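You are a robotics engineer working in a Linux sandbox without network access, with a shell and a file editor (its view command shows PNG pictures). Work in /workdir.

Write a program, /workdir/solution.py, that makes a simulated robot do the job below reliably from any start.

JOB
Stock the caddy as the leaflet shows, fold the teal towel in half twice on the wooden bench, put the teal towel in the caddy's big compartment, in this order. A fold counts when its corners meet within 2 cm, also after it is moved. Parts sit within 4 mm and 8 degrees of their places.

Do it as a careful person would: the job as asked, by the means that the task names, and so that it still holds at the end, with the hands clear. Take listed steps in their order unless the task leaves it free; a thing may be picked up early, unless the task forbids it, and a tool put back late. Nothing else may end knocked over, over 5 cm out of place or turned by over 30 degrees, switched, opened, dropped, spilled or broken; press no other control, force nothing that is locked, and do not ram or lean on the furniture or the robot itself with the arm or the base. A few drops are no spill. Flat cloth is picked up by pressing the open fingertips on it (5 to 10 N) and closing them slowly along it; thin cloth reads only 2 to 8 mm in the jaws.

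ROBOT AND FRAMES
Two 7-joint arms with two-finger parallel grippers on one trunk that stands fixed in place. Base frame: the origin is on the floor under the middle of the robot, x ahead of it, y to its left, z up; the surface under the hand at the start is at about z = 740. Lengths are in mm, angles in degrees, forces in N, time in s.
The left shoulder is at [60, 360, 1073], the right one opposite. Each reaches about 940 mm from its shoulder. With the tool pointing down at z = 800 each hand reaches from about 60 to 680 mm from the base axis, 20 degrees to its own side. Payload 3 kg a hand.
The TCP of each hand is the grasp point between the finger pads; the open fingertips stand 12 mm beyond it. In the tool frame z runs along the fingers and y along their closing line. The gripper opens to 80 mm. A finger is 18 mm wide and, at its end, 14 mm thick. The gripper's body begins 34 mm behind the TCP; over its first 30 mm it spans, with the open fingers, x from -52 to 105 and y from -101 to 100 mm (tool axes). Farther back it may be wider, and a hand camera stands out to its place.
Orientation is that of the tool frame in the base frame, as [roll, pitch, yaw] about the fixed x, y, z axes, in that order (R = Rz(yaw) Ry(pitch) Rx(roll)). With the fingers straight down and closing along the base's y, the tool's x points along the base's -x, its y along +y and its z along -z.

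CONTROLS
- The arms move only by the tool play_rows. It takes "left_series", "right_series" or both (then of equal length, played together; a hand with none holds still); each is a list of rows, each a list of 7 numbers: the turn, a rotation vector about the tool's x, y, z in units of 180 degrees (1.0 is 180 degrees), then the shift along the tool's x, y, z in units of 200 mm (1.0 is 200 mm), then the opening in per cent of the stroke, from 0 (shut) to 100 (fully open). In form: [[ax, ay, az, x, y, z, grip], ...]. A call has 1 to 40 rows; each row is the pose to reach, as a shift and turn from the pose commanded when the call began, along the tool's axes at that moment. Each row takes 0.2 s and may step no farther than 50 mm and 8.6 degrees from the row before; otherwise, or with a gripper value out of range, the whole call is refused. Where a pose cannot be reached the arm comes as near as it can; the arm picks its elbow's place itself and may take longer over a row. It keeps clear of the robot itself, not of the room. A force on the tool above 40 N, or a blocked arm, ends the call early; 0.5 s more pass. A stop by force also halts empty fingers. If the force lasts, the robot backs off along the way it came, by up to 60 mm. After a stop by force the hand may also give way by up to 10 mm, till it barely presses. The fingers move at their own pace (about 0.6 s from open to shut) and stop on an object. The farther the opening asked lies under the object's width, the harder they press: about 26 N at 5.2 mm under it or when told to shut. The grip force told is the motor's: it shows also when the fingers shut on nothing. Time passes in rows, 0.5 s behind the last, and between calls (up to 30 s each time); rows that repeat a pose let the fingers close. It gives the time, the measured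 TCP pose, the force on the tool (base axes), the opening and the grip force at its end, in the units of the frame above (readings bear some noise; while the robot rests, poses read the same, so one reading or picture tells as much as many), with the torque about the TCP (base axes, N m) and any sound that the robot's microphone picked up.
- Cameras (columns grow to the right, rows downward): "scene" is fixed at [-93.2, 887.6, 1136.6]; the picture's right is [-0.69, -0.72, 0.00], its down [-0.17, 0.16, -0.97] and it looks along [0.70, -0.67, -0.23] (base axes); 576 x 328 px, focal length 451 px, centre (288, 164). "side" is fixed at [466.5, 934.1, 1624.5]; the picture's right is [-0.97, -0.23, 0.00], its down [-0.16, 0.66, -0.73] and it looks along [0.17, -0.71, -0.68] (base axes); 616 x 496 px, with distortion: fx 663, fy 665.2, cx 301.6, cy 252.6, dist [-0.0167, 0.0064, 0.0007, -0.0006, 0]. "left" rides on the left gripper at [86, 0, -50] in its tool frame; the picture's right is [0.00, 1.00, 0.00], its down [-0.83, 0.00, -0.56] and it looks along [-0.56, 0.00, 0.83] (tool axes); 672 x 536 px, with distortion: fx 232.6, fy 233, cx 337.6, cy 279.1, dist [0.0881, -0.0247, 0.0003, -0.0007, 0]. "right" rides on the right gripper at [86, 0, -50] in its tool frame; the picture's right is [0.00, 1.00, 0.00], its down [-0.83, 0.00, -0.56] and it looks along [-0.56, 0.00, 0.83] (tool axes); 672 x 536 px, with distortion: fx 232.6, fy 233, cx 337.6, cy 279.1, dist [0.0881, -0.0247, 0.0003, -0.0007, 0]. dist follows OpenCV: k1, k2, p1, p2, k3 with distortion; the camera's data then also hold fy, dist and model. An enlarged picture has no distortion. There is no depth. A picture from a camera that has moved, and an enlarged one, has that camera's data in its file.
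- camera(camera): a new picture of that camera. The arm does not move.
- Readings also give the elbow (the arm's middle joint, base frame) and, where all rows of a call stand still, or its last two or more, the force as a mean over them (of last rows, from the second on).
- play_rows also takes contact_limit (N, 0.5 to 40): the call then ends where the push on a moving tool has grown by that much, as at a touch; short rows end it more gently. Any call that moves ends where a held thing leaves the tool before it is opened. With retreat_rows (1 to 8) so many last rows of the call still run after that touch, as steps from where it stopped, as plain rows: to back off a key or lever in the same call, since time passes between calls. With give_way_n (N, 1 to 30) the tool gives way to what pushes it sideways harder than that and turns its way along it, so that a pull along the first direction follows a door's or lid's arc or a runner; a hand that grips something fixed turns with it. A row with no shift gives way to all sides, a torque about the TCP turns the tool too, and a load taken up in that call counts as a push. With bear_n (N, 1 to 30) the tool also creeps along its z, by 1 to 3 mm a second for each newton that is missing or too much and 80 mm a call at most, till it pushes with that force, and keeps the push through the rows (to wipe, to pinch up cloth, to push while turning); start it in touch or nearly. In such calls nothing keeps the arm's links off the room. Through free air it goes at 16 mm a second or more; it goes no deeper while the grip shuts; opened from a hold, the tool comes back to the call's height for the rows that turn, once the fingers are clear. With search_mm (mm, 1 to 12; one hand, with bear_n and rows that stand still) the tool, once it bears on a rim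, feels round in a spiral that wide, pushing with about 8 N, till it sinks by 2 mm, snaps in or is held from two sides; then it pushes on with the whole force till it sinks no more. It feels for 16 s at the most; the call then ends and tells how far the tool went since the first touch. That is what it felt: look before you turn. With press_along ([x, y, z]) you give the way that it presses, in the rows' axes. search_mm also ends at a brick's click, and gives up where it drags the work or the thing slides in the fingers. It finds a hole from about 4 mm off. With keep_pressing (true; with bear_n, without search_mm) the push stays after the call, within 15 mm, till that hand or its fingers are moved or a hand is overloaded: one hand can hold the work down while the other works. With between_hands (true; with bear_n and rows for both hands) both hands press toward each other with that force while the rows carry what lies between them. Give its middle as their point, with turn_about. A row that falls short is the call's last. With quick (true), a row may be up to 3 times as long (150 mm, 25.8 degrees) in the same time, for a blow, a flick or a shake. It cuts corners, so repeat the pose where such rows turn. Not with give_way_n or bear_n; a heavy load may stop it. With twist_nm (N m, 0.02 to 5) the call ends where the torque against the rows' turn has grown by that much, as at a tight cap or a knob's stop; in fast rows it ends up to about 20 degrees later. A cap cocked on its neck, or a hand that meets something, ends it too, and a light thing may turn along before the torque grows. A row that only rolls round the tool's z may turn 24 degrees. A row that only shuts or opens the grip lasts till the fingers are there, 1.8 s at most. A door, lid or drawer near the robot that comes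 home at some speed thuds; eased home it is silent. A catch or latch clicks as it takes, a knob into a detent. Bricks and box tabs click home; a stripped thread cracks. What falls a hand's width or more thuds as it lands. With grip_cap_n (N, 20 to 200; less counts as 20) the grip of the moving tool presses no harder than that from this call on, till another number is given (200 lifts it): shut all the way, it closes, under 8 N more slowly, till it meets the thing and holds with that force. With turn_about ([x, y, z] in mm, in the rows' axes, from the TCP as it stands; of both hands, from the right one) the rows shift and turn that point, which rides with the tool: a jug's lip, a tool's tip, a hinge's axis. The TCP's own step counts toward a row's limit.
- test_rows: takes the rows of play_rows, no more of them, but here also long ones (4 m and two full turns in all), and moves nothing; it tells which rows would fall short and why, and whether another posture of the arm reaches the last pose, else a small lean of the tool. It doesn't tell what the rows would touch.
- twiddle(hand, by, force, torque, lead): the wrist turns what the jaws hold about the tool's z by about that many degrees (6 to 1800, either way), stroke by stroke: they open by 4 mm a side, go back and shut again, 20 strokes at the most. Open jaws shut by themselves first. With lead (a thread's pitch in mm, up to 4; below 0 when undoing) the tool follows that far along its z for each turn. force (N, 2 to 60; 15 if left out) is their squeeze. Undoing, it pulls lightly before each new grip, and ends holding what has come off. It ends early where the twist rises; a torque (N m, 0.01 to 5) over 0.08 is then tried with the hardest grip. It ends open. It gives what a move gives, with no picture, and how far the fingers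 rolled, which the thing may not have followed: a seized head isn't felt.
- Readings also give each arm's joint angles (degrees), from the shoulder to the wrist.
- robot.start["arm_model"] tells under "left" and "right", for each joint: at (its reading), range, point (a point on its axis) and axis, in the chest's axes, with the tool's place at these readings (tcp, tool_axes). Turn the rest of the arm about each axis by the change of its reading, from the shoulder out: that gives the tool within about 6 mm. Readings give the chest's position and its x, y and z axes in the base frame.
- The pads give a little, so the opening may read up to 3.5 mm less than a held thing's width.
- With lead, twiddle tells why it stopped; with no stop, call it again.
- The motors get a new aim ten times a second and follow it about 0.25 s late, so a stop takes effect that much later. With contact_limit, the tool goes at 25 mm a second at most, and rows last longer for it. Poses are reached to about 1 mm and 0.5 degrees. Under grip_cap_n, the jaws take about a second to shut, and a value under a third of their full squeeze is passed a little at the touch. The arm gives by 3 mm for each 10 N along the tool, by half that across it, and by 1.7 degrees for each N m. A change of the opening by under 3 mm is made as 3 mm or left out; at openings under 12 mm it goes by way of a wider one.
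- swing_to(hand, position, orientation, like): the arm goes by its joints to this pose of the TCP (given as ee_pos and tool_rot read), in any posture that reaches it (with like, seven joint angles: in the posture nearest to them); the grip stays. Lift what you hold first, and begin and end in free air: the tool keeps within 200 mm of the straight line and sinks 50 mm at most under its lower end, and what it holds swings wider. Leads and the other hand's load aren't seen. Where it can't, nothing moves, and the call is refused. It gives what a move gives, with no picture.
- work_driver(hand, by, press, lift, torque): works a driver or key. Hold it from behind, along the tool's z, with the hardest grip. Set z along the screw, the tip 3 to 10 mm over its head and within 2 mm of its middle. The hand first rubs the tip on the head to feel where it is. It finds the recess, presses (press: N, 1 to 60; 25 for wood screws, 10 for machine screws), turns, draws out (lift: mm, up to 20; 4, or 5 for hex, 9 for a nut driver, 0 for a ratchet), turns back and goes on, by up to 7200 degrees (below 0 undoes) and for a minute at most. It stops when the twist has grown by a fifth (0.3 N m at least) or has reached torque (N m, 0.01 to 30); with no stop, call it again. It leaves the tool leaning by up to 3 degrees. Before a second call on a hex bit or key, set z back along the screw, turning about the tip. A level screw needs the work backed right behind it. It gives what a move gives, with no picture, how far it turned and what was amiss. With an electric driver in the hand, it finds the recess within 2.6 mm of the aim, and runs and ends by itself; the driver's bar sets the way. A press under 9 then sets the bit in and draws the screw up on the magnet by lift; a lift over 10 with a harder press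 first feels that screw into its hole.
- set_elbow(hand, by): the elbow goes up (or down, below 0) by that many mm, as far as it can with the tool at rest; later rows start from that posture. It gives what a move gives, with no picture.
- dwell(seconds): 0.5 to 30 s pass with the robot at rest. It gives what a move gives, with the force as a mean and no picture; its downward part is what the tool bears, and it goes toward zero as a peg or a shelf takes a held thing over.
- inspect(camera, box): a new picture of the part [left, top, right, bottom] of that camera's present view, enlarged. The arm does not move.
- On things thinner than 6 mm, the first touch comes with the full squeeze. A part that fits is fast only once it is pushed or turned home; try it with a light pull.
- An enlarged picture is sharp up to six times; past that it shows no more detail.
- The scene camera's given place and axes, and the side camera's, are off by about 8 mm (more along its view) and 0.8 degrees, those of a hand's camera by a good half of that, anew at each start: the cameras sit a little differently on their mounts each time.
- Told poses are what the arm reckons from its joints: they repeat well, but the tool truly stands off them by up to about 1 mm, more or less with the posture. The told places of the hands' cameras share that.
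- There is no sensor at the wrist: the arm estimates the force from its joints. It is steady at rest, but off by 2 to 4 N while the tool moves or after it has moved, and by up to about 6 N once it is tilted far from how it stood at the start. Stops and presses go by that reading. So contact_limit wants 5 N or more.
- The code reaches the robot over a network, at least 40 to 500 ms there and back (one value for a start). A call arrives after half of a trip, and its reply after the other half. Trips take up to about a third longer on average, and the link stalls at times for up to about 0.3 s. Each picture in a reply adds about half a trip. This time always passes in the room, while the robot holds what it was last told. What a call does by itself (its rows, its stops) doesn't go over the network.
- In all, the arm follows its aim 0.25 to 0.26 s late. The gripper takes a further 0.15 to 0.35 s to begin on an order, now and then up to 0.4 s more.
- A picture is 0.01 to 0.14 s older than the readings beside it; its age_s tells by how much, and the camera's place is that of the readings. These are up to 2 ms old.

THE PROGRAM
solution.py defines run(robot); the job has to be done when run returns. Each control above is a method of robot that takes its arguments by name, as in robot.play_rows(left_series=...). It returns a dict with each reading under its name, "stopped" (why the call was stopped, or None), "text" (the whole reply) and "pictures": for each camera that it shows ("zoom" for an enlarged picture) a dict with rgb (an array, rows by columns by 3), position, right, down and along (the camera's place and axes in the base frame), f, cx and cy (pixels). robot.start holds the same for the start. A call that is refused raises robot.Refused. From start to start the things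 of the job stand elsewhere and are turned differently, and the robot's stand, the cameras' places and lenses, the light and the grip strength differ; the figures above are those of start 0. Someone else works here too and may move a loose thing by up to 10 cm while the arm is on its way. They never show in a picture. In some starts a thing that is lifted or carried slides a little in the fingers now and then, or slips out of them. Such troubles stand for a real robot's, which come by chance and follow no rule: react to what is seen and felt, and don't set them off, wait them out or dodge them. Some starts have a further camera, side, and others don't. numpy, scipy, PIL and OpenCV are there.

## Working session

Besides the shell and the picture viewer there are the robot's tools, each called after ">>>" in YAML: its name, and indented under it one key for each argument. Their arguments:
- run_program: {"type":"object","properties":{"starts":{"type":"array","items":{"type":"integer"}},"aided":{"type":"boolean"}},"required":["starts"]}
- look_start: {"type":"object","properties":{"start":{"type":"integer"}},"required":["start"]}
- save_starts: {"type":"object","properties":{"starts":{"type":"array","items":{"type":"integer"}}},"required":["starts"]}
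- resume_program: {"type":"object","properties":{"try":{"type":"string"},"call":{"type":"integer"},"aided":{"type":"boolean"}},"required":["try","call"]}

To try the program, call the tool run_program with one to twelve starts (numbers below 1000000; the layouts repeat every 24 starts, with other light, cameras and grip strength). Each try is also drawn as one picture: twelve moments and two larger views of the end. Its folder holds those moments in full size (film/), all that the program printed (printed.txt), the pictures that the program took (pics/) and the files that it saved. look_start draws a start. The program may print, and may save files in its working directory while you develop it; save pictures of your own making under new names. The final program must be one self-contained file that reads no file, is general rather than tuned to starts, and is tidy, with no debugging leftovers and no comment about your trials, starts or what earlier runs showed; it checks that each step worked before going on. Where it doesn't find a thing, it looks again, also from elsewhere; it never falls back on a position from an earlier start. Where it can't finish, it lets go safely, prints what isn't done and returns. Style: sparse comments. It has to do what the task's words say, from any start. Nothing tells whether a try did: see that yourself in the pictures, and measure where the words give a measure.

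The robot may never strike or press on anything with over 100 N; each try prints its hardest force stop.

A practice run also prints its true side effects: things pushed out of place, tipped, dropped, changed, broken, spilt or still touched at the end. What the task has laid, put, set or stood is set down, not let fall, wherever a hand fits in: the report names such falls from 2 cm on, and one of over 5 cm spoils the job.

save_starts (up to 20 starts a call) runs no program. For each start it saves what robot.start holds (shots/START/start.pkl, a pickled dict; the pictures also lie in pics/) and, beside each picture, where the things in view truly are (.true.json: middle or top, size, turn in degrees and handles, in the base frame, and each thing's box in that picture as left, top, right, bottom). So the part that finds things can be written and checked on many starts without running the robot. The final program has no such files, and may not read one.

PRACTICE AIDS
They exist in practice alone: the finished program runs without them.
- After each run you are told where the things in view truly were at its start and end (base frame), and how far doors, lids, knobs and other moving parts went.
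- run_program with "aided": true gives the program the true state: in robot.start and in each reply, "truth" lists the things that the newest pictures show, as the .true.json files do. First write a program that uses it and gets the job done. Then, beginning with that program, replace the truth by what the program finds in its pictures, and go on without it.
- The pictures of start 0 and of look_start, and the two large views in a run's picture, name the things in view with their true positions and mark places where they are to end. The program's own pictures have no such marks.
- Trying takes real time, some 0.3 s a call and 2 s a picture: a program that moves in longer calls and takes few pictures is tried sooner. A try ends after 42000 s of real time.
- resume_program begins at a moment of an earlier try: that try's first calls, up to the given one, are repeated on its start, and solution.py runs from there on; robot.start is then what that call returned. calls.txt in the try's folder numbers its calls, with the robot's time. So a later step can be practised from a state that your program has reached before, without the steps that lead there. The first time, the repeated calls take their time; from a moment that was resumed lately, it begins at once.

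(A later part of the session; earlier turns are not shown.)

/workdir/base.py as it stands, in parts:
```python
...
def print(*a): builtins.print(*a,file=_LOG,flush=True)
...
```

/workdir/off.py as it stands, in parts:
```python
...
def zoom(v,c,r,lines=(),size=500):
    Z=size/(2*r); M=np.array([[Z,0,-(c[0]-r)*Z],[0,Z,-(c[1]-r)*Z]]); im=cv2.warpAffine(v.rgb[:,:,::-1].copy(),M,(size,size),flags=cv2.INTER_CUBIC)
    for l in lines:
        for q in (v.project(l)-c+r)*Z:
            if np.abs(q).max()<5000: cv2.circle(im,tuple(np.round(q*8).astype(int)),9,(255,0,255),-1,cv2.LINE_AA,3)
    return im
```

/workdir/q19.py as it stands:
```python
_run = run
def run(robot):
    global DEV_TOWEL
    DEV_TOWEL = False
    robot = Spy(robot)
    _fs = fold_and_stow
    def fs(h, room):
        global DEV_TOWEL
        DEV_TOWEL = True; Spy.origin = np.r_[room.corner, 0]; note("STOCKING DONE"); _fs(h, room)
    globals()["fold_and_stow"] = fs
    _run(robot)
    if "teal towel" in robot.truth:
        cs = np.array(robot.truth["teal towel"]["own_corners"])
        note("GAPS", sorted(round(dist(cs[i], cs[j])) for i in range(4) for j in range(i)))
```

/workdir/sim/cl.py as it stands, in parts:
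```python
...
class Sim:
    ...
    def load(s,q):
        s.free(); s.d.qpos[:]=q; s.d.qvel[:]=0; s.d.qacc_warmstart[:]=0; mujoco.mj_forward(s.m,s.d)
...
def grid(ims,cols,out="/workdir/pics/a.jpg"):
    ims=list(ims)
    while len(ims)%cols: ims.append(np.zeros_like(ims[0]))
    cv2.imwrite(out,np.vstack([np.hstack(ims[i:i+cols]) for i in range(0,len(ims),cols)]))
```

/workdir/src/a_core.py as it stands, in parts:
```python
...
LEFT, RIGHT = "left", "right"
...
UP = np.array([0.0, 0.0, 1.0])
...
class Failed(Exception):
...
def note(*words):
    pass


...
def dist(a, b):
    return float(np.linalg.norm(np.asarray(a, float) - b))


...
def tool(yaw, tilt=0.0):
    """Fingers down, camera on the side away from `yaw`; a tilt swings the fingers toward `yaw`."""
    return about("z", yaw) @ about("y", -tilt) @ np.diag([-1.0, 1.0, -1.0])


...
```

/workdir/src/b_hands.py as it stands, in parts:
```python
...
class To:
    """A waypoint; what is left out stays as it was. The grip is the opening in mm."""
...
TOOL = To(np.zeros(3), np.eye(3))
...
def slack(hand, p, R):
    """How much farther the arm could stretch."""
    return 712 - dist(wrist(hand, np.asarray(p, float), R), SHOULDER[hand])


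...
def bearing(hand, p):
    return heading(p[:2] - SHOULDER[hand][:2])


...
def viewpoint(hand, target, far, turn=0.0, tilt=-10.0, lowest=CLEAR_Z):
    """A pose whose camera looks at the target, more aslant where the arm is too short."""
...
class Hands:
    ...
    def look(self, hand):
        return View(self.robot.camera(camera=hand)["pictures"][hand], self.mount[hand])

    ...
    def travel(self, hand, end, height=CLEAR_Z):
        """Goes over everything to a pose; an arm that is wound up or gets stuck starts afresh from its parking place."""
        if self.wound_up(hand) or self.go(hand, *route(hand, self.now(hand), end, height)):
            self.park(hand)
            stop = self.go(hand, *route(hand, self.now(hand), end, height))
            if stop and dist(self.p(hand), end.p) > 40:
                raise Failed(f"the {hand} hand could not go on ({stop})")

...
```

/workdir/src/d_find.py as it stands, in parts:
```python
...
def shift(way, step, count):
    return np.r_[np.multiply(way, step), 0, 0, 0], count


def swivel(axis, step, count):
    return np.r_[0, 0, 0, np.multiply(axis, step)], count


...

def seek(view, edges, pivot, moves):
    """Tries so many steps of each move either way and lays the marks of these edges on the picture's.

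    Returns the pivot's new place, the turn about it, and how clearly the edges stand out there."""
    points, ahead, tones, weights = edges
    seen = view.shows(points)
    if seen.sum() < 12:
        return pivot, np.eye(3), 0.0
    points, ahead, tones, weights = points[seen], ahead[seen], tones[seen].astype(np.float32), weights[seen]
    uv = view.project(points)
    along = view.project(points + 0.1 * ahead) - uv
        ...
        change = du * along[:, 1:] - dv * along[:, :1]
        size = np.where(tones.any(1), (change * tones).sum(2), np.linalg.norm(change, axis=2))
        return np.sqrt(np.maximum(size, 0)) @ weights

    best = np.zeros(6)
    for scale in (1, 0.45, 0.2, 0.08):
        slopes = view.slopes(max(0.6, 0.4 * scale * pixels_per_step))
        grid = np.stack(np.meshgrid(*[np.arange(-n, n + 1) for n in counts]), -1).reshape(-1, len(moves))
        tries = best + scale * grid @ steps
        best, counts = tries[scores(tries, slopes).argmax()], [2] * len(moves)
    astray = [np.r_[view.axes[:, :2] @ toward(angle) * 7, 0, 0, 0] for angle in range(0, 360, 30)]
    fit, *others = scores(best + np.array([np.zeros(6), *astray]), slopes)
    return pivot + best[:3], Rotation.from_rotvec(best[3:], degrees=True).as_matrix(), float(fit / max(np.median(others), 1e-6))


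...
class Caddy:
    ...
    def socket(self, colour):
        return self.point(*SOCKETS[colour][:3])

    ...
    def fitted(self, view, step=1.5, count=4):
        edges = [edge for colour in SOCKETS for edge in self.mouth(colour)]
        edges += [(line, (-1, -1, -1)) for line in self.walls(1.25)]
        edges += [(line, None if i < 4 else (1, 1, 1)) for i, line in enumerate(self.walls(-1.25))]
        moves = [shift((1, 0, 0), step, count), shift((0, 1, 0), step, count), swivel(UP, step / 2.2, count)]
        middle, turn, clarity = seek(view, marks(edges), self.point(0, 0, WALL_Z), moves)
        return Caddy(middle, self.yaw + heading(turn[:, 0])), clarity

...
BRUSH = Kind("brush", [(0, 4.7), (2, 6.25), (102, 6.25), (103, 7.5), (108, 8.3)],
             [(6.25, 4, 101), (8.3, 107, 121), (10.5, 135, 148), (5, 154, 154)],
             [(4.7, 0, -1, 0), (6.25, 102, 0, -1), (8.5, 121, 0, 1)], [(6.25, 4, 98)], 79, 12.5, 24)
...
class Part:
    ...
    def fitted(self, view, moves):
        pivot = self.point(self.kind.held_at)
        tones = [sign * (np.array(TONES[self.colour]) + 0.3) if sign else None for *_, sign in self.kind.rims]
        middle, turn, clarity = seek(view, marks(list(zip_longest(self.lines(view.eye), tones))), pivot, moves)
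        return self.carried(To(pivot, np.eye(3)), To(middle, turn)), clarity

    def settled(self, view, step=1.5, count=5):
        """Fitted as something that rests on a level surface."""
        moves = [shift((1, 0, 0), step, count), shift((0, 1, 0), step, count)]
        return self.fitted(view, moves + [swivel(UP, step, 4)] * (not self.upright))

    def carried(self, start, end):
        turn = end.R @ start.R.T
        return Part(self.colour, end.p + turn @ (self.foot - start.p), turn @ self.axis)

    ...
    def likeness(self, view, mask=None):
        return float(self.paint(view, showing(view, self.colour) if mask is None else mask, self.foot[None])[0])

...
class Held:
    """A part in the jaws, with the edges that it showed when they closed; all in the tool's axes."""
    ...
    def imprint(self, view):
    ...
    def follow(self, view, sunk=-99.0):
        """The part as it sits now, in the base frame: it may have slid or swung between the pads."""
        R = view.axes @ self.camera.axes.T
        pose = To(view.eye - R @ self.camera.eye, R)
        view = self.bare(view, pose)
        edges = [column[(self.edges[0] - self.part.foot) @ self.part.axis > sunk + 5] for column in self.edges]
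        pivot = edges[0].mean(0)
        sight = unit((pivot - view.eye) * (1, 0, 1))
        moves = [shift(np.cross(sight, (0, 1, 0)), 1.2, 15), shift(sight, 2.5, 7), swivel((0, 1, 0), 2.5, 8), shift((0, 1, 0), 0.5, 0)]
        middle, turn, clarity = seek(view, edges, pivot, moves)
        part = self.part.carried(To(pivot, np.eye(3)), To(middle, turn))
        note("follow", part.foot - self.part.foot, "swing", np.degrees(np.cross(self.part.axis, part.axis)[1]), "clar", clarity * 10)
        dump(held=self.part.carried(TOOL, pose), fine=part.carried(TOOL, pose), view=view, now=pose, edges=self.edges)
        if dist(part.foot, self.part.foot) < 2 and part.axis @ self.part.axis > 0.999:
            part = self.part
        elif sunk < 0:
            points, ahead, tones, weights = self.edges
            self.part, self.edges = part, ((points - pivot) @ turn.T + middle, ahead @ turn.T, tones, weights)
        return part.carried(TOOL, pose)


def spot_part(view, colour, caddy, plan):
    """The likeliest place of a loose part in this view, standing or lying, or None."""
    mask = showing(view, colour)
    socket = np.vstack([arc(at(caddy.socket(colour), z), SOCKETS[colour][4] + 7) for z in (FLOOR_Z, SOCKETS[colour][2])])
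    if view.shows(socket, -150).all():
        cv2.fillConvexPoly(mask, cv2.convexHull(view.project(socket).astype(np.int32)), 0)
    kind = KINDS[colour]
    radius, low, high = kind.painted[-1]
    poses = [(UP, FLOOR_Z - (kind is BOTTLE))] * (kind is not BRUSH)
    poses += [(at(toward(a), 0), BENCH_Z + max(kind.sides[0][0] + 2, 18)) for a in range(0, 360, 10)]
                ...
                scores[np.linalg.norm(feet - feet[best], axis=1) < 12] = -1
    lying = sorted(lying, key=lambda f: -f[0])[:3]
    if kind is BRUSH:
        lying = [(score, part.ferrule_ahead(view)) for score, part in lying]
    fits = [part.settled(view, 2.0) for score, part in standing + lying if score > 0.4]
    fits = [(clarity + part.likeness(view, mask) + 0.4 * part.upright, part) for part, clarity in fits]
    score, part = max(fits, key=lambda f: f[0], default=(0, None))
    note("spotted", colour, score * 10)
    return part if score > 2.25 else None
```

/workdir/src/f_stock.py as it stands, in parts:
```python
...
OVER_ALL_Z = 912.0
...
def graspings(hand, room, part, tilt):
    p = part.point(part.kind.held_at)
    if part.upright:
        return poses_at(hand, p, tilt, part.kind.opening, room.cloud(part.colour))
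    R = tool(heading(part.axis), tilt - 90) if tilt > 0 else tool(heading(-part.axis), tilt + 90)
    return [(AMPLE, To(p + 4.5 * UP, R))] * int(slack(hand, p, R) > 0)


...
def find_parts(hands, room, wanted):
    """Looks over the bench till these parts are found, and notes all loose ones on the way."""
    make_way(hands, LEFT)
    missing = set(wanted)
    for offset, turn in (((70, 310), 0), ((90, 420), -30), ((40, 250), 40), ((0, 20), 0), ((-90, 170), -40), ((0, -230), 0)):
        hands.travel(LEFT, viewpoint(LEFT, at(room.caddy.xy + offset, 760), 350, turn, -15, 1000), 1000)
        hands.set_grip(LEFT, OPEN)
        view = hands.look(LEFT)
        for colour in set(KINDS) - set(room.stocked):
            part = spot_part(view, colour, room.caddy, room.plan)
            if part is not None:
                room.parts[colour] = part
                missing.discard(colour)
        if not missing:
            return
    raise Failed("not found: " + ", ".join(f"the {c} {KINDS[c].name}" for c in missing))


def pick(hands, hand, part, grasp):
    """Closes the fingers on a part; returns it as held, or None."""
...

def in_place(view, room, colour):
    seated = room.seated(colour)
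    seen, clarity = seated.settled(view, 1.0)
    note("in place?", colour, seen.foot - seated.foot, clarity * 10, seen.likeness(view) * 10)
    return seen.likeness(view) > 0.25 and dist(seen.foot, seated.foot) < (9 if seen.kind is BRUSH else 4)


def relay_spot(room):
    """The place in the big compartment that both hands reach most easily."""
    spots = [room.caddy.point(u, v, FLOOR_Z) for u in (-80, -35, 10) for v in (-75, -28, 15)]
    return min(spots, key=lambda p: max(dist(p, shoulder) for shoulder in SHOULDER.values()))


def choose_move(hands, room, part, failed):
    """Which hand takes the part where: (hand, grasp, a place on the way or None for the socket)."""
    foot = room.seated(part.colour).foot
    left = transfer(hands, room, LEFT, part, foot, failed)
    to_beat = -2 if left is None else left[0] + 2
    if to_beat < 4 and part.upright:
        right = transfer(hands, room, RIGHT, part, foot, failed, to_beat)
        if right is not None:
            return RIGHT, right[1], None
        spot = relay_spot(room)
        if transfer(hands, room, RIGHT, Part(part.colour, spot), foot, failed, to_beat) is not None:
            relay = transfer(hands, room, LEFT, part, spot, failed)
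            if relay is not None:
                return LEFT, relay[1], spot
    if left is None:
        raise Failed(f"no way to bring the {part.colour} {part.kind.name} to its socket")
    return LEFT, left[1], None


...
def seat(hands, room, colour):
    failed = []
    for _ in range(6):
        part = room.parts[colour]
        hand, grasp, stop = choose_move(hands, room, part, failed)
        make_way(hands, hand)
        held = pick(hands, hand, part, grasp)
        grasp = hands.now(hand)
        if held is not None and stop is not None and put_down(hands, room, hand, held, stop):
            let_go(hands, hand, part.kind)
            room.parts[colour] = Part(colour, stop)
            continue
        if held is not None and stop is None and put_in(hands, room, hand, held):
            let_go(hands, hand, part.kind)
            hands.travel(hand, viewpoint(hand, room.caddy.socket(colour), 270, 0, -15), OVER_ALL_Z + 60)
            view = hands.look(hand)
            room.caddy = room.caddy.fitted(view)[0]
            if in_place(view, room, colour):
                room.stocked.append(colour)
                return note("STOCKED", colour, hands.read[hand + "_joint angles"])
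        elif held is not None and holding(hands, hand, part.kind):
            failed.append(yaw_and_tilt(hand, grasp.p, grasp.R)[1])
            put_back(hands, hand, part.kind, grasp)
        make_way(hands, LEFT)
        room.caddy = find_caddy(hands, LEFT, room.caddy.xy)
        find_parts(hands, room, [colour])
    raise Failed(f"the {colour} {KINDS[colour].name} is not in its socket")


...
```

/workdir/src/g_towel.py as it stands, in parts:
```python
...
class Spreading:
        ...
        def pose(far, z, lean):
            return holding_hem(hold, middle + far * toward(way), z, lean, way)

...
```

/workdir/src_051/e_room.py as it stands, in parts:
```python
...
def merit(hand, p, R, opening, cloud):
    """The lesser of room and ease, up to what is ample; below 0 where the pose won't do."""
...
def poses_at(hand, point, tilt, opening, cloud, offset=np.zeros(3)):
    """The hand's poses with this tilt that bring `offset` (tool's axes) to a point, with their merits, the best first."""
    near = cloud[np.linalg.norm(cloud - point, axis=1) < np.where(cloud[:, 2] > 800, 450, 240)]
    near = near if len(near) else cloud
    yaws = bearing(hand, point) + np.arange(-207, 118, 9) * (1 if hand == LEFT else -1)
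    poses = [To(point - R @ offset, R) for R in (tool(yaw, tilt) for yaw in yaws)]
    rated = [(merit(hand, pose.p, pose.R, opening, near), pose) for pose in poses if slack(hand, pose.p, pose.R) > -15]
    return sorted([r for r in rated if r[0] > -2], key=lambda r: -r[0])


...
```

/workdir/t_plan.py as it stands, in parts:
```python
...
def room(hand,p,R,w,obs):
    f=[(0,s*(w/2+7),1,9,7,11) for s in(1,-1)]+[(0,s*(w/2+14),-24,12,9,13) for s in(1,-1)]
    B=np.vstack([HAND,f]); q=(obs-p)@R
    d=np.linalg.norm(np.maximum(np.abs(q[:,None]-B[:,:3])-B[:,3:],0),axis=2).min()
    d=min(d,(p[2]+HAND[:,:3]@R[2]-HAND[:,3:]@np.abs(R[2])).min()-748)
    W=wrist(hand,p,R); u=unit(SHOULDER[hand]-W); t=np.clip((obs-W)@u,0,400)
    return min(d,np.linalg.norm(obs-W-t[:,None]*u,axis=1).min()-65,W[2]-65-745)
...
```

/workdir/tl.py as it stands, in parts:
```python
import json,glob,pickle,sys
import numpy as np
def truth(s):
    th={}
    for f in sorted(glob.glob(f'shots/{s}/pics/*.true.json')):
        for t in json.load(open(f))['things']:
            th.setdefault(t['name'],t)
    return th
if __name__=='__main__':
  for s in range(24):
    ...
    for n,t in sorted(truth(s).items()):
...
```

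```bash
cd /workdir && cat src/c_outline.py; cat off.py; ls runs | tail -30
```

```text
# ---------------------------------------------------------------- the towel's outline

SIDE, SPREAD = 291.5, 295.0


def resample(line, step=2.0):
    closed = np.vstack([line, line[:1]])
    closed = ndimage.gaussian_filter1d(closed[:-1].astype(float), 1.5, axis=0, mode="wrap")
    closed = np.vstack([closed, closed[:1]])
    s = np.r_[0, np.cumsum(np.linalg.norm(np.diff(closed, axis=0), axis=1))]
    t = np.arange(0, s[-1], step)
    return np.column_stack([np.interp(t, s, closed[:, 0]), np.interp(t, s, closed[:, 1])])


def fit_line(points):
    middle = points.mean(0)
    way = np.linalg.svd(points - middle, full_matrices=False)[2][0]
    way = way if way @ (points[-1] - points[0]) > 0 else -way
    return middle, way, float(np.abs((points - middle) @ leftward(way)).max())


def crossing(p, u, q, v):
    return p + u * ((q - p) @ leftward(v)) / (u @ leftward(v))


class Outline:
    """The towel's outline on the bench, counterclockwise, a point every 2 mm."""

    def __init__(self, line):
        self.points = resample(line)
        self.area = float(cv2.contourArea(self.points.astype(np.float32)))
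        m = cv2.moments(self.points.astype(np.float32))
        self.middle = np.array([m["m10"], m["m01"]]) / max(m["m00"], 1e-6)

    def run(self, index, start, end):
        """The points from `start` to `end` mm along the outline, counted from a point."""
        steps = np.arange(start // 2, end // 2, 1 if end > start else -1).astype(int)
        return self.points[(index + steps) % len(self.points)]

    def depth(self, p):
        return cv2.pointPolygonTest(self.points.astype(np.float32), (float(p[0]), float(p[1])), True)

    def straight(self, index, side):
        """How far an edge runs on from a corner without a kink."""
        length = 40
        while length < 320:
            if fit_line(self.run(index, side * 6, side * (length + 10)))[2] > 3 + 0.035 * length:
                break
            if fit_line(self.run(index, side * (length - 30), side * (length + 10)))[2] > 3.5:
                break
            length += 6
        return length

    def corners(self):
        """Sharp corners between straight edges, the likeliest true corner first."""
        p = self.points
        ahead, behind = np.roll(p, -9, 0) - p, p - np.roll(p, 9, 0)
        bend = np.degrees(np.arctan2(behind[:, 0] * ahead[:, 1] - behind[:, 1] * ahead[:, 0], (ahead * behind).sum(1)))
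        found = []
        for i in np.flatnonzero((bend > 50) & (bend == ndimage.maximum_filter1d(bend, 17, mode="wrap"))):
            (pa, ua, ra), (pb, ub, rb) = fit_line(self.run(i, 6, 36)), fit_line(self.run(i, -6, -36))
            angle = np.degrees(np.arccos(np.clip(ua @ ub, -1, 1)))
            if not 35 < angle < 135:
                continue
            tip = crossing(pa, ua, pb, ub)
            edges = {side: self.straight(i, side) for side in (1, -1)}
            doubt = abs(angle - 85) / 15 + dist(tip, p[i]) / 3 + (ra + rb) / 2
            score = (min(max(edges.values()), 120) + min(min(edges.values()), 120)) / 50 - doubt
            found.append(dict(index=i, tip=tip, inward=unit(ua + ub), angle=angle, edges=edges, score=score))
        return sorted(found, key=lambda c: -c["score"])

    def corner_near(self, xy, within=25):
        tips = [c["tip"] for c in self.corners() if dist(c["tip"], xy) < within]
        return min(tips, key=lambda tip: dist(tip, xy), default=None)


class Square:
    """The spread towel's shape, laid on as much of an outline as it fits."""

    def __init__(self, outline, bench):
        points = outline.points[(outline.points > bench + 6).all(1)]

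        def gaps(x):
            return np.abs((points - x[:2]) @ about("z", x[2])[:2, :2]).max(1) - SPREAD / 2

        def guesses(angle):
            axes = about("z", angle)[:2, :2]
            middles = np.array([(points @ axes).min(0) + SPREAD / 2, (points @ axes).max(0) - SPREAD / 2])
            return [np.r_[axes @ (u, v), angle] for u in middles[:, 0] for v in middles[:, 1]]

        def support(x):
            gap = gaps(x)
            return np.exp(-(gap / 4) ** 2).sum() - (gap > 8).sum()

        x = max((x for angle in range(-45, 45) for x in guesses(angle)), key=support)
        x = least_squares(gaps, x, loss="cauchy", f_scale=2).x
        self.middle, self.yaw = x[:2], x[2]
        grid = np.mgrid[-1:1:29j, -1:1:29j].reshape(2, -1).T * (SPREAD / 2 - 5) @ about("z", self.yaw)[:2, :2].T + self.middle
        grid = grid[(grid > bench + 6).all(1)]
        self.bare = grid[[outline.depth(p) < 0 for p in grid]]
        self.filled = 1 - len(self.bare) / max(len(grid), 1)

    def toward(self, angle, far):
        return self.middle + far * toward(self.yaw + angle)


class Box:
    """The rectangle round a folded towel; its size counts along the axes nearest to x and y."""

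    def __init__(self, outline):
        self.yaw = wrap(4 * cv2.minAreaRect(outline.points.astype(np.float32))[2]) / 4
        axes = about("z", self.yaw)[:2, :2]
        low, high = np.percentile(outline.points @ axes, (3, 97), axis=0)
        self.middle, self.size = axes @ (low + high) / 2, high - low
        self.filled = outline.area / self.size.prod()

    def point(self, ahead, left):
        return self.middle + about("z", self.yaw)[:2, :2] @ (self.size * (ahead, left) / 2)

    def folds(self):
        """How many neat folds give this shape; 0 for any other shape."""
        if self.filled < 0.88 or not 136 < self.size[0] < 168:
            return 0
        return 1 if 278 < self.size[1] < 312 else 2 if 136 < self.size[1] < 170 else 0


def towel_outline(view, plan):
    mask = plan.draw(view, tealness(view.rgb), BENCH_Z + 2) > 0.4
    line = plan.outline(cv2.morphologyEx(mask.astype(np.uint8), cv2.MORPH_OPEN, np.ones((3, 3), np.uint8)))
    if line is None or cv2.contourArea(line.astype(np.float32)) < 4000:
        return None
    outline = Outline(line)
    inner = ndimage.binary_erosion(ndimage.binary_closing(mask, iterations=4), iterations=7).astype(np.float32)
    light = np.log(plan.draw(view, view.rgb[..., :2].sum(2, np.float32), BENCH_Z + 2) + 10) * inner
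    fine, broad = (cv2.GaussianBlur(light, (0, 0), r) / (cv2.GaussianBlur(inner, (0, 0), r) + 1e-6) for r in (3, 11))
    outline.creases = plan.xy[::10, ::10][((np.abs(fine - broad) > 0.04) & (inner > 0))[::10, ::10]]
    return outline
exec(open('/workdir/vw.py').read())
from tl import truth
import pickle,os
np.set_printoptions(precision=2,suppress=True,linewidth=170)
def cal(run,hand='left'):
    f=f'runs/{run}/cal_{hand}.pkl'
    if not os.path.exists(f):
        s=int(run.split('start')[1])%24; T=truth(s); c=Caddy(T['grey caddy']['centre'],T['grey caddy']['yaw'])
        fs=sorted(glob.glob(f'runs/{run}/pics/*_{hand}.png'))[2:6]
        m,c,miss=find_mount([load(x) for x in fs],c); pickle.dump((m,c.xy,c.yaw),open(f,'wb'))
    m,xy,yaw=pickle.load(open(f,'rb')); return m,Caddy(xy,yaw)
def tcp(v):
    A=np.array([[0,1,0],[-0.83,0,-0.56],[-0.56,0,0.83]],float).T; A=Rotation.from_matrix(A).as_matrix()
    R=v.told_axes@A.T; return To(v.told_at-R@CAMERA_AT,R)
def edge_off(v,p,n,span=2.5):
    t=np.arange(-span,span+.01,.05); prof=v.sample(cv2.GaussianBlur(v.rgb.astype(np.float32),(0,0),.6),(p+t[:,None]*n)[None])[0]
    g=ndimage.gaussian_filter1d(np.linalg.norm(np.gradient(prof,axis=0),axis=1),5); return t[g.argmax()]
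def zoom(v,c,r,lines=(),size=500):
    Z=size/(2*r); M=np.array([[Z,0,-(c[0]-r)*Z],[0,Z,-(c[1]-r)*Z]]); im=cv2.warpAffine(v.rgb[:,:,::-1].copy(),M,(size,size),flags=cv2.INTER_CUBIC)
    for l in lines:
        for q in (v.project(l)-c+r)*Z:
            if np.abs(q).max()<5000: cv2.circle(im,tuple(np.round(q*8).astype(int)),9,(255,0,255),-1,cv2.LINE_AA,3)
    return im
048_start1
048_start12
048_start15
048_start19
048_start3
048_start7
049_start1
049_start12
049_start15
049_start19
049_start3
049_start7
050_start1
050_start12
050_start17
050_start19
050_start3
050_start7
051_start24
051_start29
051_start35
051_start37
051_start40
051_start42
051_start44
051_start47
052_start35
053_start35
054_start35
055_start37
```

```bash
cd /workdir && cat t_j8.py; cat vw.py; grep -n "follow\|TRUE" runs/051_start47/log.txt | head -20
```

```text
exec(open('off.py').read())
def mkview(d):
    v=View.__new__(View); v.__dict__.update(d); v.rgb=np.ascontiguousarray(v.rgb[...,:3].astype(np.uint8)); return v
def dump(**k): pass
CEN={"brush": 77, "bottle": 61, "jar": 24}
def cases(run,kinds=('red','green','yellow')):
    log=open(f'runs/{run}/log.txt').read().split('\n'); fs=sorted(glob.glob(f'runs/{run}/pics/*.png')); rgb=[cv2.imread(f)[:,:,::-1] for f in fs]
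    ref=None
    for i,l in enumerate(log):
        w=l.split()
        if len(w)<3: continue
        if w[2]=='holds': fresh=True; width=float(w[3])
        if w[2]=='follow':
            o,t=pickle.load(open(f'runs/{run}/jaws%03d.pkl'%int(w[0]),'rb'))
            if o['held']['colour'] not in kinds: continue
            v=mkview(o['view']); ks=[k for k,r in enumerate(rgb) if np.array_equal(r,v.rgb)]
            if not ks or not fresh: continue
            ref=rgb[ks[0]-1]; fresh=False
            yield dict(n=w[0],ref=ref,v=v,t=t,now=To(o['now']['p'],o['now']['R']),held=Part(o['held']['colour'],o['held']['foot'],o['held']['axis']),width=width,run=run,old=Part(o['held']['colour'],o['fine']['foot'],o['fine']['axis']))
if not os.path.exists('brush_cases.pkl'):
    C=[]
    for r in sorted(glob.glob('runs/04[56]_*')+glob.glob('runs/051_*')):
        try: C+=list(cases(r[5:]))
        except Exception as e: print(r,e)
    pickle.dump(C,open('brush_cases.pkl','wb'))
C=pickle.load(open('brush_cases.pkl','rb')); print(len(C))
WEAK=float(sys.argv[1]); E=[]
for c in C:
    v=c['v']; r=copy(v); r.rgb=np.ascontiguousarray(c['ref']); h=Held.__new__(Held); h.width=c['width']; h.part=c['held'].carried(c['now'],TOOL); h.camera=v
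    h.edges=h.imprint(h.tinted(r)); f=h.follow(v).carried(TOOL,c['now'])
    e=lambda p:np.linalg.norm(p.point(77)-c['t']['centre']); tl=lambda p:np.degrees(np.arccos(min(p.axis[2],1)))
    E.append((e(c['held']),e(f),abs(tl(f)-c['t']['tilt'])))
    if e(f)>4.5 or e(c['held'])>4.5 or abs(tl(f)-c['t']['tilt'])>2.5: print(c['run'],c['n'],f.colour,'prior %.1f old %.1f new %.1f'%(e(c['held']),e(c['old']),e(f)),'tilt %.1f/%d'%(tl(f),c['t']['tilt']))
print(np.mean(E,0))
import glob,json,re,sys
exec("".join(open(f).read() for f in sorted(glob.glob('/workdir/src/*.py'))))
def load(png,mount=None):
    d=json.load(open(png[:-4]+'.json')); d['rgb']=cv2.imread(png)[:,:,::-1]; return View(d,mount)
def grid(ims,cols,out='pics/a.jpg'):
    ims=list(ims)
    while len(ims)%cols: ims.append(np.zeros_like(ims[0]))
    cv2.imwrite(out,np.vstack([np.hstack(ims[i:i+cols]) for i in range(0,len(ims),cols)]),[cv2.IMWRITE_JPEG_QUALITY,90])
def topdown(v,c,r,pitch=1.0,z=742):
    pl=Plan(np.array(c[:2])-r,np.array(c[:2])+r,pitch); im=pl.draw(v,v.rgb,z)[:,:,::-1].copy()
    return im,(lambda p:tuple(int(round(x)) for x in ((np.array(p[:2])-pl.low)/pitch)[::-1]))
19: 35  66.3 follow [-9.3,-0.3,9] swing -7.4 clar 16.3
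20: 35  66.3   TRUE tilt 4 err prior [-13.5,0.3,-14.1] fit [-17.6,0,-13.5] 7.5
```

```bash
cd /workdir && sed -i 's/h.edges=h.imprint(h.tinted(r))/h.edges=h.imprint(r)/' t_j8.py && time python3 t_j8.py 0 && sed -i 's/1.2, 15), shift(sight, 2.5, 7)/1.2, 22), shift(sight, 2.5, 7)/' src/d_find.py && time python3 t_j8.py 0
```

```text
73
045_start3 35 red prior 5.4 old 2.0 new 0.7 tilt 8.3/7
045_start3 62 red prior 1.3 old 2.7 new 0.8 tilt 3.1/0
045_start3 85 yellow prior 2.1 old 1.4 new 2.1 tilt 0.1/3
045_start3 104 green prior 1.5 old 2.7 new 3.4 tilt 3.7/0
046_start15 65 red prior 2.4 old 2.2 new 2.2 tilt 0.9/8
051_start37 38 green prior 1.4 old 1.7 new 1.7 tilt 4.4/0
051_start37 59 yellow prior 5.7 old 2.4 new 2.4 tilt 1.6/3
051_start47 35 red prior 19.5 old 22.2 new 22.2 tilt 7.5/4
[1.84 1.79 0.6 ]
73
045_start3 35 red prior 5.4 old 2.0 new 0.7 tilt 8.3/7
045_start3 62 red prior 1.3 old 2.7 new 0.8 tilt 3.1/0
045_start3 85 yellow prior 2.1 old 1.4 new 2.1 tilt 0.1/3
045_start3 104 green prior 1.5 old 2.7 new 3.4 tilt 3.7/0
046_start15 65 red prior 2.4 old 2.2 new 2.2 tilt 0.9/8
051_start37 38 green prior 1.4 old 1.7 new 1.7 tilt 4.4/0
051_start37 59 yellow prior 5.7 old 2.4 new 2.4 tilt 1.6/3
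051_start47 35 red prior 19.5 old 22.2 new 13.6 tilt 9.9/4
[1.84 1.67 0.63]
real	1m57.918s
user	1m32.484s
sys	0m37.322s

real	2m22.722s
user	1m45.854s
sys	0m49.966s
```

```bash
cd /workdir && cat > t_j10.py <<'E'
exec(open('off.py').read())
def dump(**k): pass
C=pickle.load(open('brush_cases.pkl','rb'))
c=[c for c in C if c['run']=='051_start47'][0]
v=c['v']; r=copy(v); r.rgb=np.ascontiguousarray(c['ref']); h=Held.__new__(Held); h.width=c['width']; h.part=c['held'].carried(c['now'],TOOL); h.camera=v
h.edges=h.imprint(r); e0=h.edges[0].copy(); p0=h.part
f=h.follow(v).carried(TOOL,c['now'])
cc=np.array([336,330])
grid([zoom(r,cc,200,[e0],700),zoom(v,cc,200,[],700),zoom(v,cc,200,[h.edges[0]],700)],3)
print(p0.foot,h.part.foot,p0.axis,h.part.axis)
E
python3 t_j10.py
```

```text
[68.53  0.56 41.56] [81.89 -0.03 55.74] [-0.88 -0.   -0.47] [-0.95 -0.   -0.31]
```

View /workdir/pics/a.jpg

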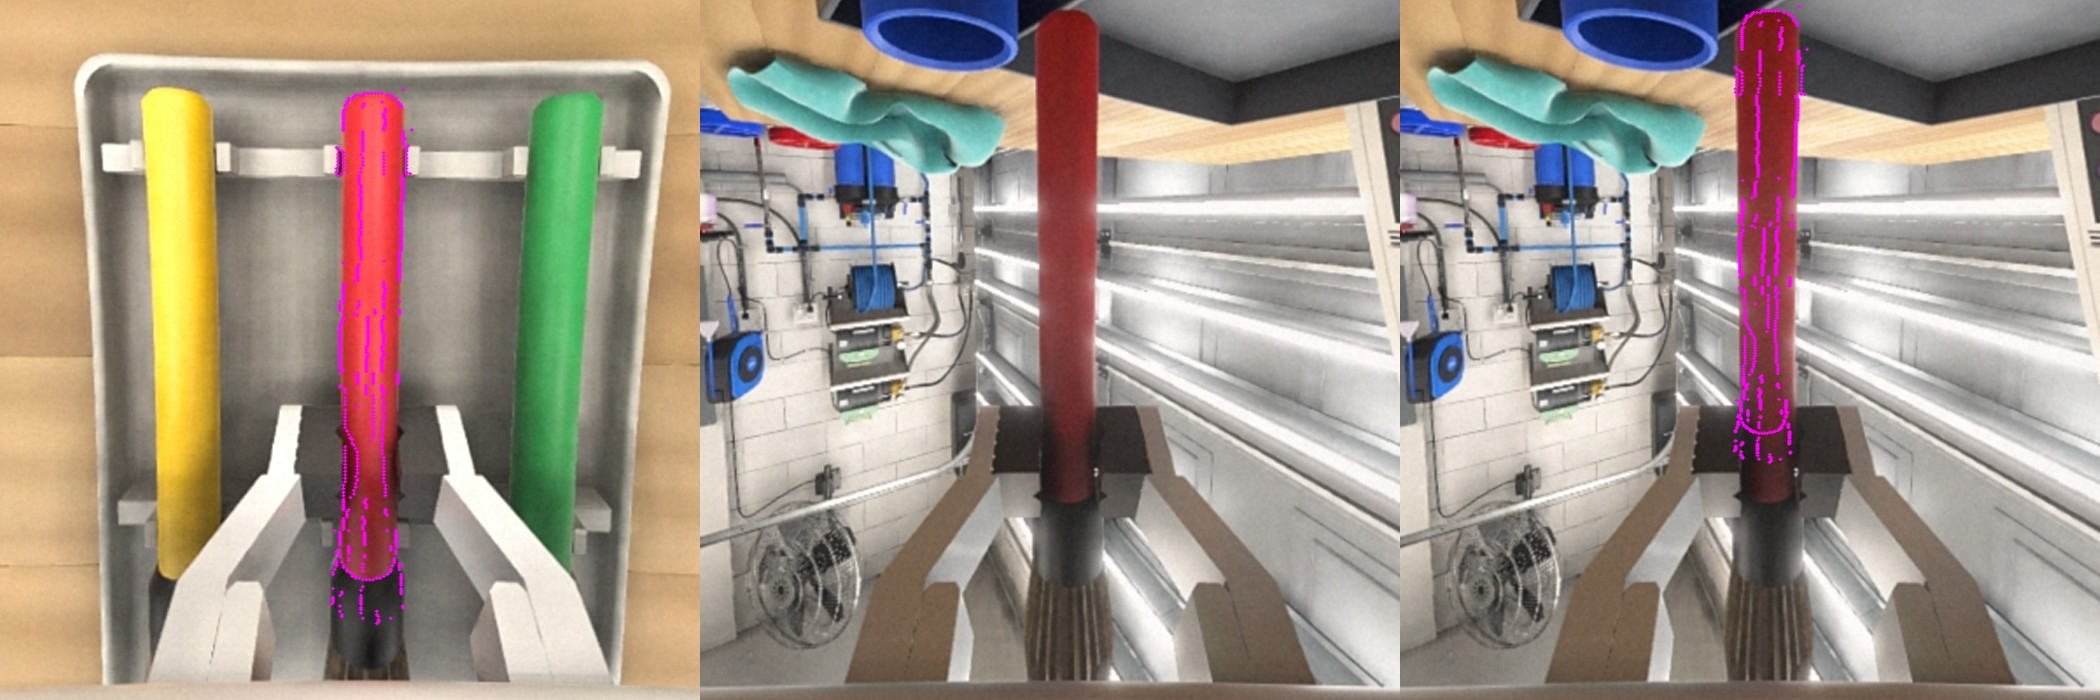

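```bash
cd /workdir && python3 - <<'E'
import re
p='src/d_find.py'; s=open(p).read()
s=s.replace('''def seek(view, edges, pivot, moves):
    """Tries so many steps of each move either way and lays the marks of these edges on the picture's.
''','''def seek(view, edges, pivot, moves, possible=None):
    """Tries so many steps of each move either way and lays the marks of these edges on the picture's.
''')
s=s.replace('''        tries = best + scale * grid @ steps
        best, counts''','''        tries = best + scale * grid @ steps
        tries = tries if possible is None else tries[possible(tries)]
        best, counts''')
s=s.replace('''        moves = [shift(np.cross(sight, (0, 1, 0)), 1.2, 22), shift(sight, 2.5, 7), swivel((0, 1, 0), 2.5, 8), shift((0, 1, 0), 0.5, 0)]
        middle, turn, clarity = seek(view, edges, pivot, moves)
''','''        moves = [shift(np.cross(sight, (0, 1, 0)), 1.2, 22), shift(sight, 2.5, 7), swivel((0, 1, 0), 2.5, 8), shift((0, 1, 0), 0.5, 0)]

        def between_pads(tries):
            turns = Rotation.from_rotvec(tries[:, 3:], degrees=True)
            feet = turns.apply(self.part.foot - pivot) + pivot + tries[:, :3]
            return np.linalg.norm(np.cross(feet, turns.apply(self.part.axis)), axis=1) < max(13, off_middle + 1)

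        off_middle = np.linalg.norm(np.cross(self.part.foot, self.part.axis))
        middle, turn, clarity = seek(view, edges, pivot, moves, between_pads)
''')
open(p,'w').write(s)
E
time python3 t_j8.py 0; python3 t_j10.py
```

```text
73
045_start3 35 red prior 5.4 old 2.0 new 0.7 tilt 8.3/7
045_start3 62 red prior 1.3 old 2.7 new 0.8 tilt 3.1/0
045_start3 85 yellow prior 2.1 old 1.4 new 2.1 tilt 0.1/3
045_start3 104 green prior 1.5 old 2.7 new 3.4 tilt 3.7/0
046_start15 65 red prior 2.4 old 2.2 new 2.2 tilt 0.9/8
051_start37 38 green prior 1.4 old 1.7 new 1.7 tilt 4.4/0
051_start37 59 yellow prior 5.7 old 2.4 new 2.4 tilt 1.6/3
051_start47 35 red prior 19.5 old 22.2 new 2.1 tilt 1.2/4
[1.84 1.51 0.59]
[68.53  0.56 41.56] [81.13 -0.13 58.92] [-0.88 -0.   -0.47] [-0.88 -0.   -0.48]
real	1m50.709s
user	1m30.033s
sys	0m32.397s
```

```bash
cd /workdir && python3 - <<'E'
p='src/f_stock.py'; s=open(p).read()
old=s[s.index('def in_place('):s.index('def relay_spot')]
new='''def in_place(hands, hand, room, colour):
    """Whether a part is seen to stand in its socket, from one of several sides."""
    for turn, tilt in ((0, -15), (60, -10), (-60, -10)):
        hands.travel(hand, viewpoint(hand, room.caddy.socket(colour), 270, turn, tilt), OVER_ALL_Z + 60)
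        view = hands.look(hand)
        room.caddy = room.caddy.fitted(view)[0]
        seated = room.seated(colour)
        seen, clarity = seated.settled(view, 1.0)
        note("in place?", colour, seen.foot - seated.foot, clarity * 10, seen.likeness(view) * 10)
        if seen.likeness(view) > 0.25 and dist(seen.foot, seated.foot) < (9 if seen.kind is BRUSH else 4):
            return True
    return False


'''
s=s.replace(old,new)
s=s.replace('''            hands.travel(hand, viewpoint(hand, room.caddy.socket(colour), 270, 0, -15), OVER_ALL_Z + 60)
            view = hands.look(hand)
            room.caddy = room.caddy.fitted(view)[0]
            if in_place(view, room, colour):''','''            if in_place(hands, hand, room, colour):''')
s=s.replace('''            part = spot_part(view, colour, room.caddy, room.plan)
            if part is not None:
                room.parts[colour] = part
                missing.discard(colour)''','''            score, part = spot_part(view, colour, room.caddy, room.plan)
            if score > (2.25 if colour in missing else 2.6):
                room.parts[colour] = part
                missing.discard(colour)''')
open(p,'w').write(s)
p='src/d_find.py'; s=open(p).read()
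s=s.replace('''"""The likeliest place of a loose part in this view, standing or lying, or None."""''','''"""The likeliest place of a loose part in this view, standing or lying, and how well it fits."""''')
s=s.replace('''    return part if score > 2.25 else None''','''    return score, part''')
open(p,'w').write(s)
p='src/e_room.py'; s=open(p).read()
s=s.replace('''    yaws = bearing(hand, point) + np.arange(-207, 118, 9) * (1 if hand == LEFT else -1)
    poses = [To(point - R @ offset, R) for R in (tool(yaw, tilt) for yaw in yaws)]
    rated = [(merit(hand, pose.p, pose.R, opening, near), pose) for pose in poses if slack(hand, pose.p, pose.R) > -15]
    return sorted([r for r in rated if r[0] > -2], key=lambda r: -r[0])''','''    rated = []
    for turn in range(-207, 118, 9):
        R = tool(bearing(hand, point) + turn * (1 if hand == LEFT else -1), tilt)
        p = point - R @ offset
        score = merit(hand, p, R, opening, near) if slack(hand, p, R) > -15 else -99
        if score > -2:
            rated.append((score - ((turn + 45) / 100) ** 4 * (1 if abs(tilt) < 25 else 0.3), To(p, R)))
    return sorted(rated, key=lambda r: -r[0])''')
open(p,'w').write(s)
E
grep -n "spot_part" src/*.py; grep -n "no way\|Not done" runs/051_start*/printed.txt; for s in 29 40 44; do echo == $s; tail -12 runs/051_start$s/log.txt | cut -c1-170; done
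```

```text
src/d_find.py:361:def spot_part(view, colour, caddy, plan):
src/f_stock.py:121:            score, part = spot_part(view, colour, room.caddy, room.plan)
runs/051_start29/printed.txt:1:Not done: the caddy is not stocked; the towel is not folded and put away (the blue bottle is not in its socket).
runs/051_start40/printed.txt:1:Not done: the caddy is not stocked; the towel is not folded and put away (row 1 steps farther than a row can; nothing moved).
runs/051_start44/printed.txt:1:Not done: the caddy is not stocked; the towel is not folded and put away (no way to bring the pink jar to its socket).
runs/051_start47/printed.txt:1:Not done: the caddy is not stocked; the towel is not folded and put away (no way to bring the red brush to its socket).
== 29
227 409.2 caddy [2.2,-0.9] 0.6 aim [-0.9,0.1,2] 48.2 miss [1.9,1.2,-20.2]
229 415.1 sunk 39.7 of 40.0 [0.7,1.7,-0.2] [12.6,67.3,14.8,48.9,-25.5,53,38.7]
230 415.1 follow [0,0,0] swing 0.0 clar 35.1
230 415.1   TRUE tilt 1 err prior [0.2,-1.4,1.3] fit [0.2,-1.4,1.3] 0.3
230 415.1 verify [0.8,-0.5,-0.7]
235 422.6 in place? blue [0.1,5.1,0] 10.9 0.7
238 432.2 caddy votes 5.4
241 437.2 spotted blue 24.1
241 437.2 spotted purple 30.3
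241 437.2 spotted pink 28.8
241 437.2 spotted orange 32.0
241 437.2 GAPS [69,77,99,134,178,213]
== 40
162 270.9 transfer right purple 6.7 refused 0 grasp [138,42] place [52.4,42] 10.0
164 278.2 test left hand would fall short: row 9, 10 (row 9: joint 7 at its end (1 is at the shoulder); short by 6.0 mm and 31.0 degree
166 278.2 transfer left purple 13.9 refused 1 grasp [-153,0] place [65.8,0] 0.0
168 284.5 before grasp [784,249,744] [-1.3,1.5,0] clarity 21.0 like 8.2
171 290.0 holds 42.9 [-0.2,-0.6,-0.5]
173 290.0 test left hand would fall short: row 11, 12, 13, 14, 15 (row 11: joint 1, 7 at its end (1 is at the shoulder); short by 2.0 m
174 290.0 test left hand would fall short: row 12, 13, 14, 15, 16 (row 12: joint 1, 7 at its end (1 is at the shoulder); short by 2.0 m
175 290.0 hover [-240,0] early 0.0 merit 11.4
177 296.4 follow [0,0,0] swing 0.0 clar 32.4
177 296.4   TRUE tilt 0 err prior [0.9,1.3,-0.6] fit [0.9,1.3,-0.6] 0.1
179 300.6 sunk 0.2 of 4 [-1.7,-0.5,4] [164,-90,-100,83,-89,80,-174]
183 307.3 GAPS [51,71,93,133,181,221]
== 44
142 242.2 holds 42.9 [-0.9,-0.2,-0.6]
144 242.2 hover [19.6,0] early 10.0 merit 10.3
146 248.4 follow [0,0,0] swing 0.0 clar 30.6
146 248.4   TRUE tilt 0 err prior [1.7,2.2,-0.4] fit [1.7,2.2,-0.4] 0.1
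146 248.4 caddy [-0.4,-0.4] -0.2 aim [0.1,0.2,-0.2] 52.2 miss [-2.5,-1.7,-29.5]
148 251.9 sunk 7.6 of 7.0 [0.8,-1,3.8] [30.1,49.6,-5.6,85.5,6,45.1,42.1]
149 251.9 follow [0,0,0] swing 0.0 clar 33.1
149 251.9   TRUE tilt 0 err prior [1.7,2.1,-0.2] fit [1.7,2.1,-0.2] 0.1
149 251.9 verify [0.5,-0.5,-0.2]
154 259.6 in place? purple [1.4,-0.8,0] 19.1 10.0
154 259.6 STOCKED purple [24.4,41.5,1.4,71.3,-0.6,82.3,-0.2]
155 261.4 GAPS [81,81,86,157,210,237]
```

```bash
cd /workdir && python3 - <<'E'
p='src/f_stock.py'; s=open(p).read()
s=s.replace('''    if left is None:
        raise Failed(f"no way to bring the {part.colour} {part.kind.name} to its socket")
    return LEFT, left[1], None
''','''    return LEFT, left and left[1], None
''')
s=s.replace('''        held = pick(hands, hand, part, grasp)
''','''        held = grasp and pick(hands, hand, part, grasp)
''')
s=s.replace('''"""Which hand takes the part where: (hand, grasp, a place on the way or None for the socket)."""''','''"""Which hand takes the part where: (hand, grasp or None, a place on the way or None for the socket)."""''')
s=s.replace("To(p + 4.5 * UP, R)","To(p + 3.5 * UP, R)")
open(p,'w').write(s)
E
./build.sh q19.py
```

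```text
(no output)
```

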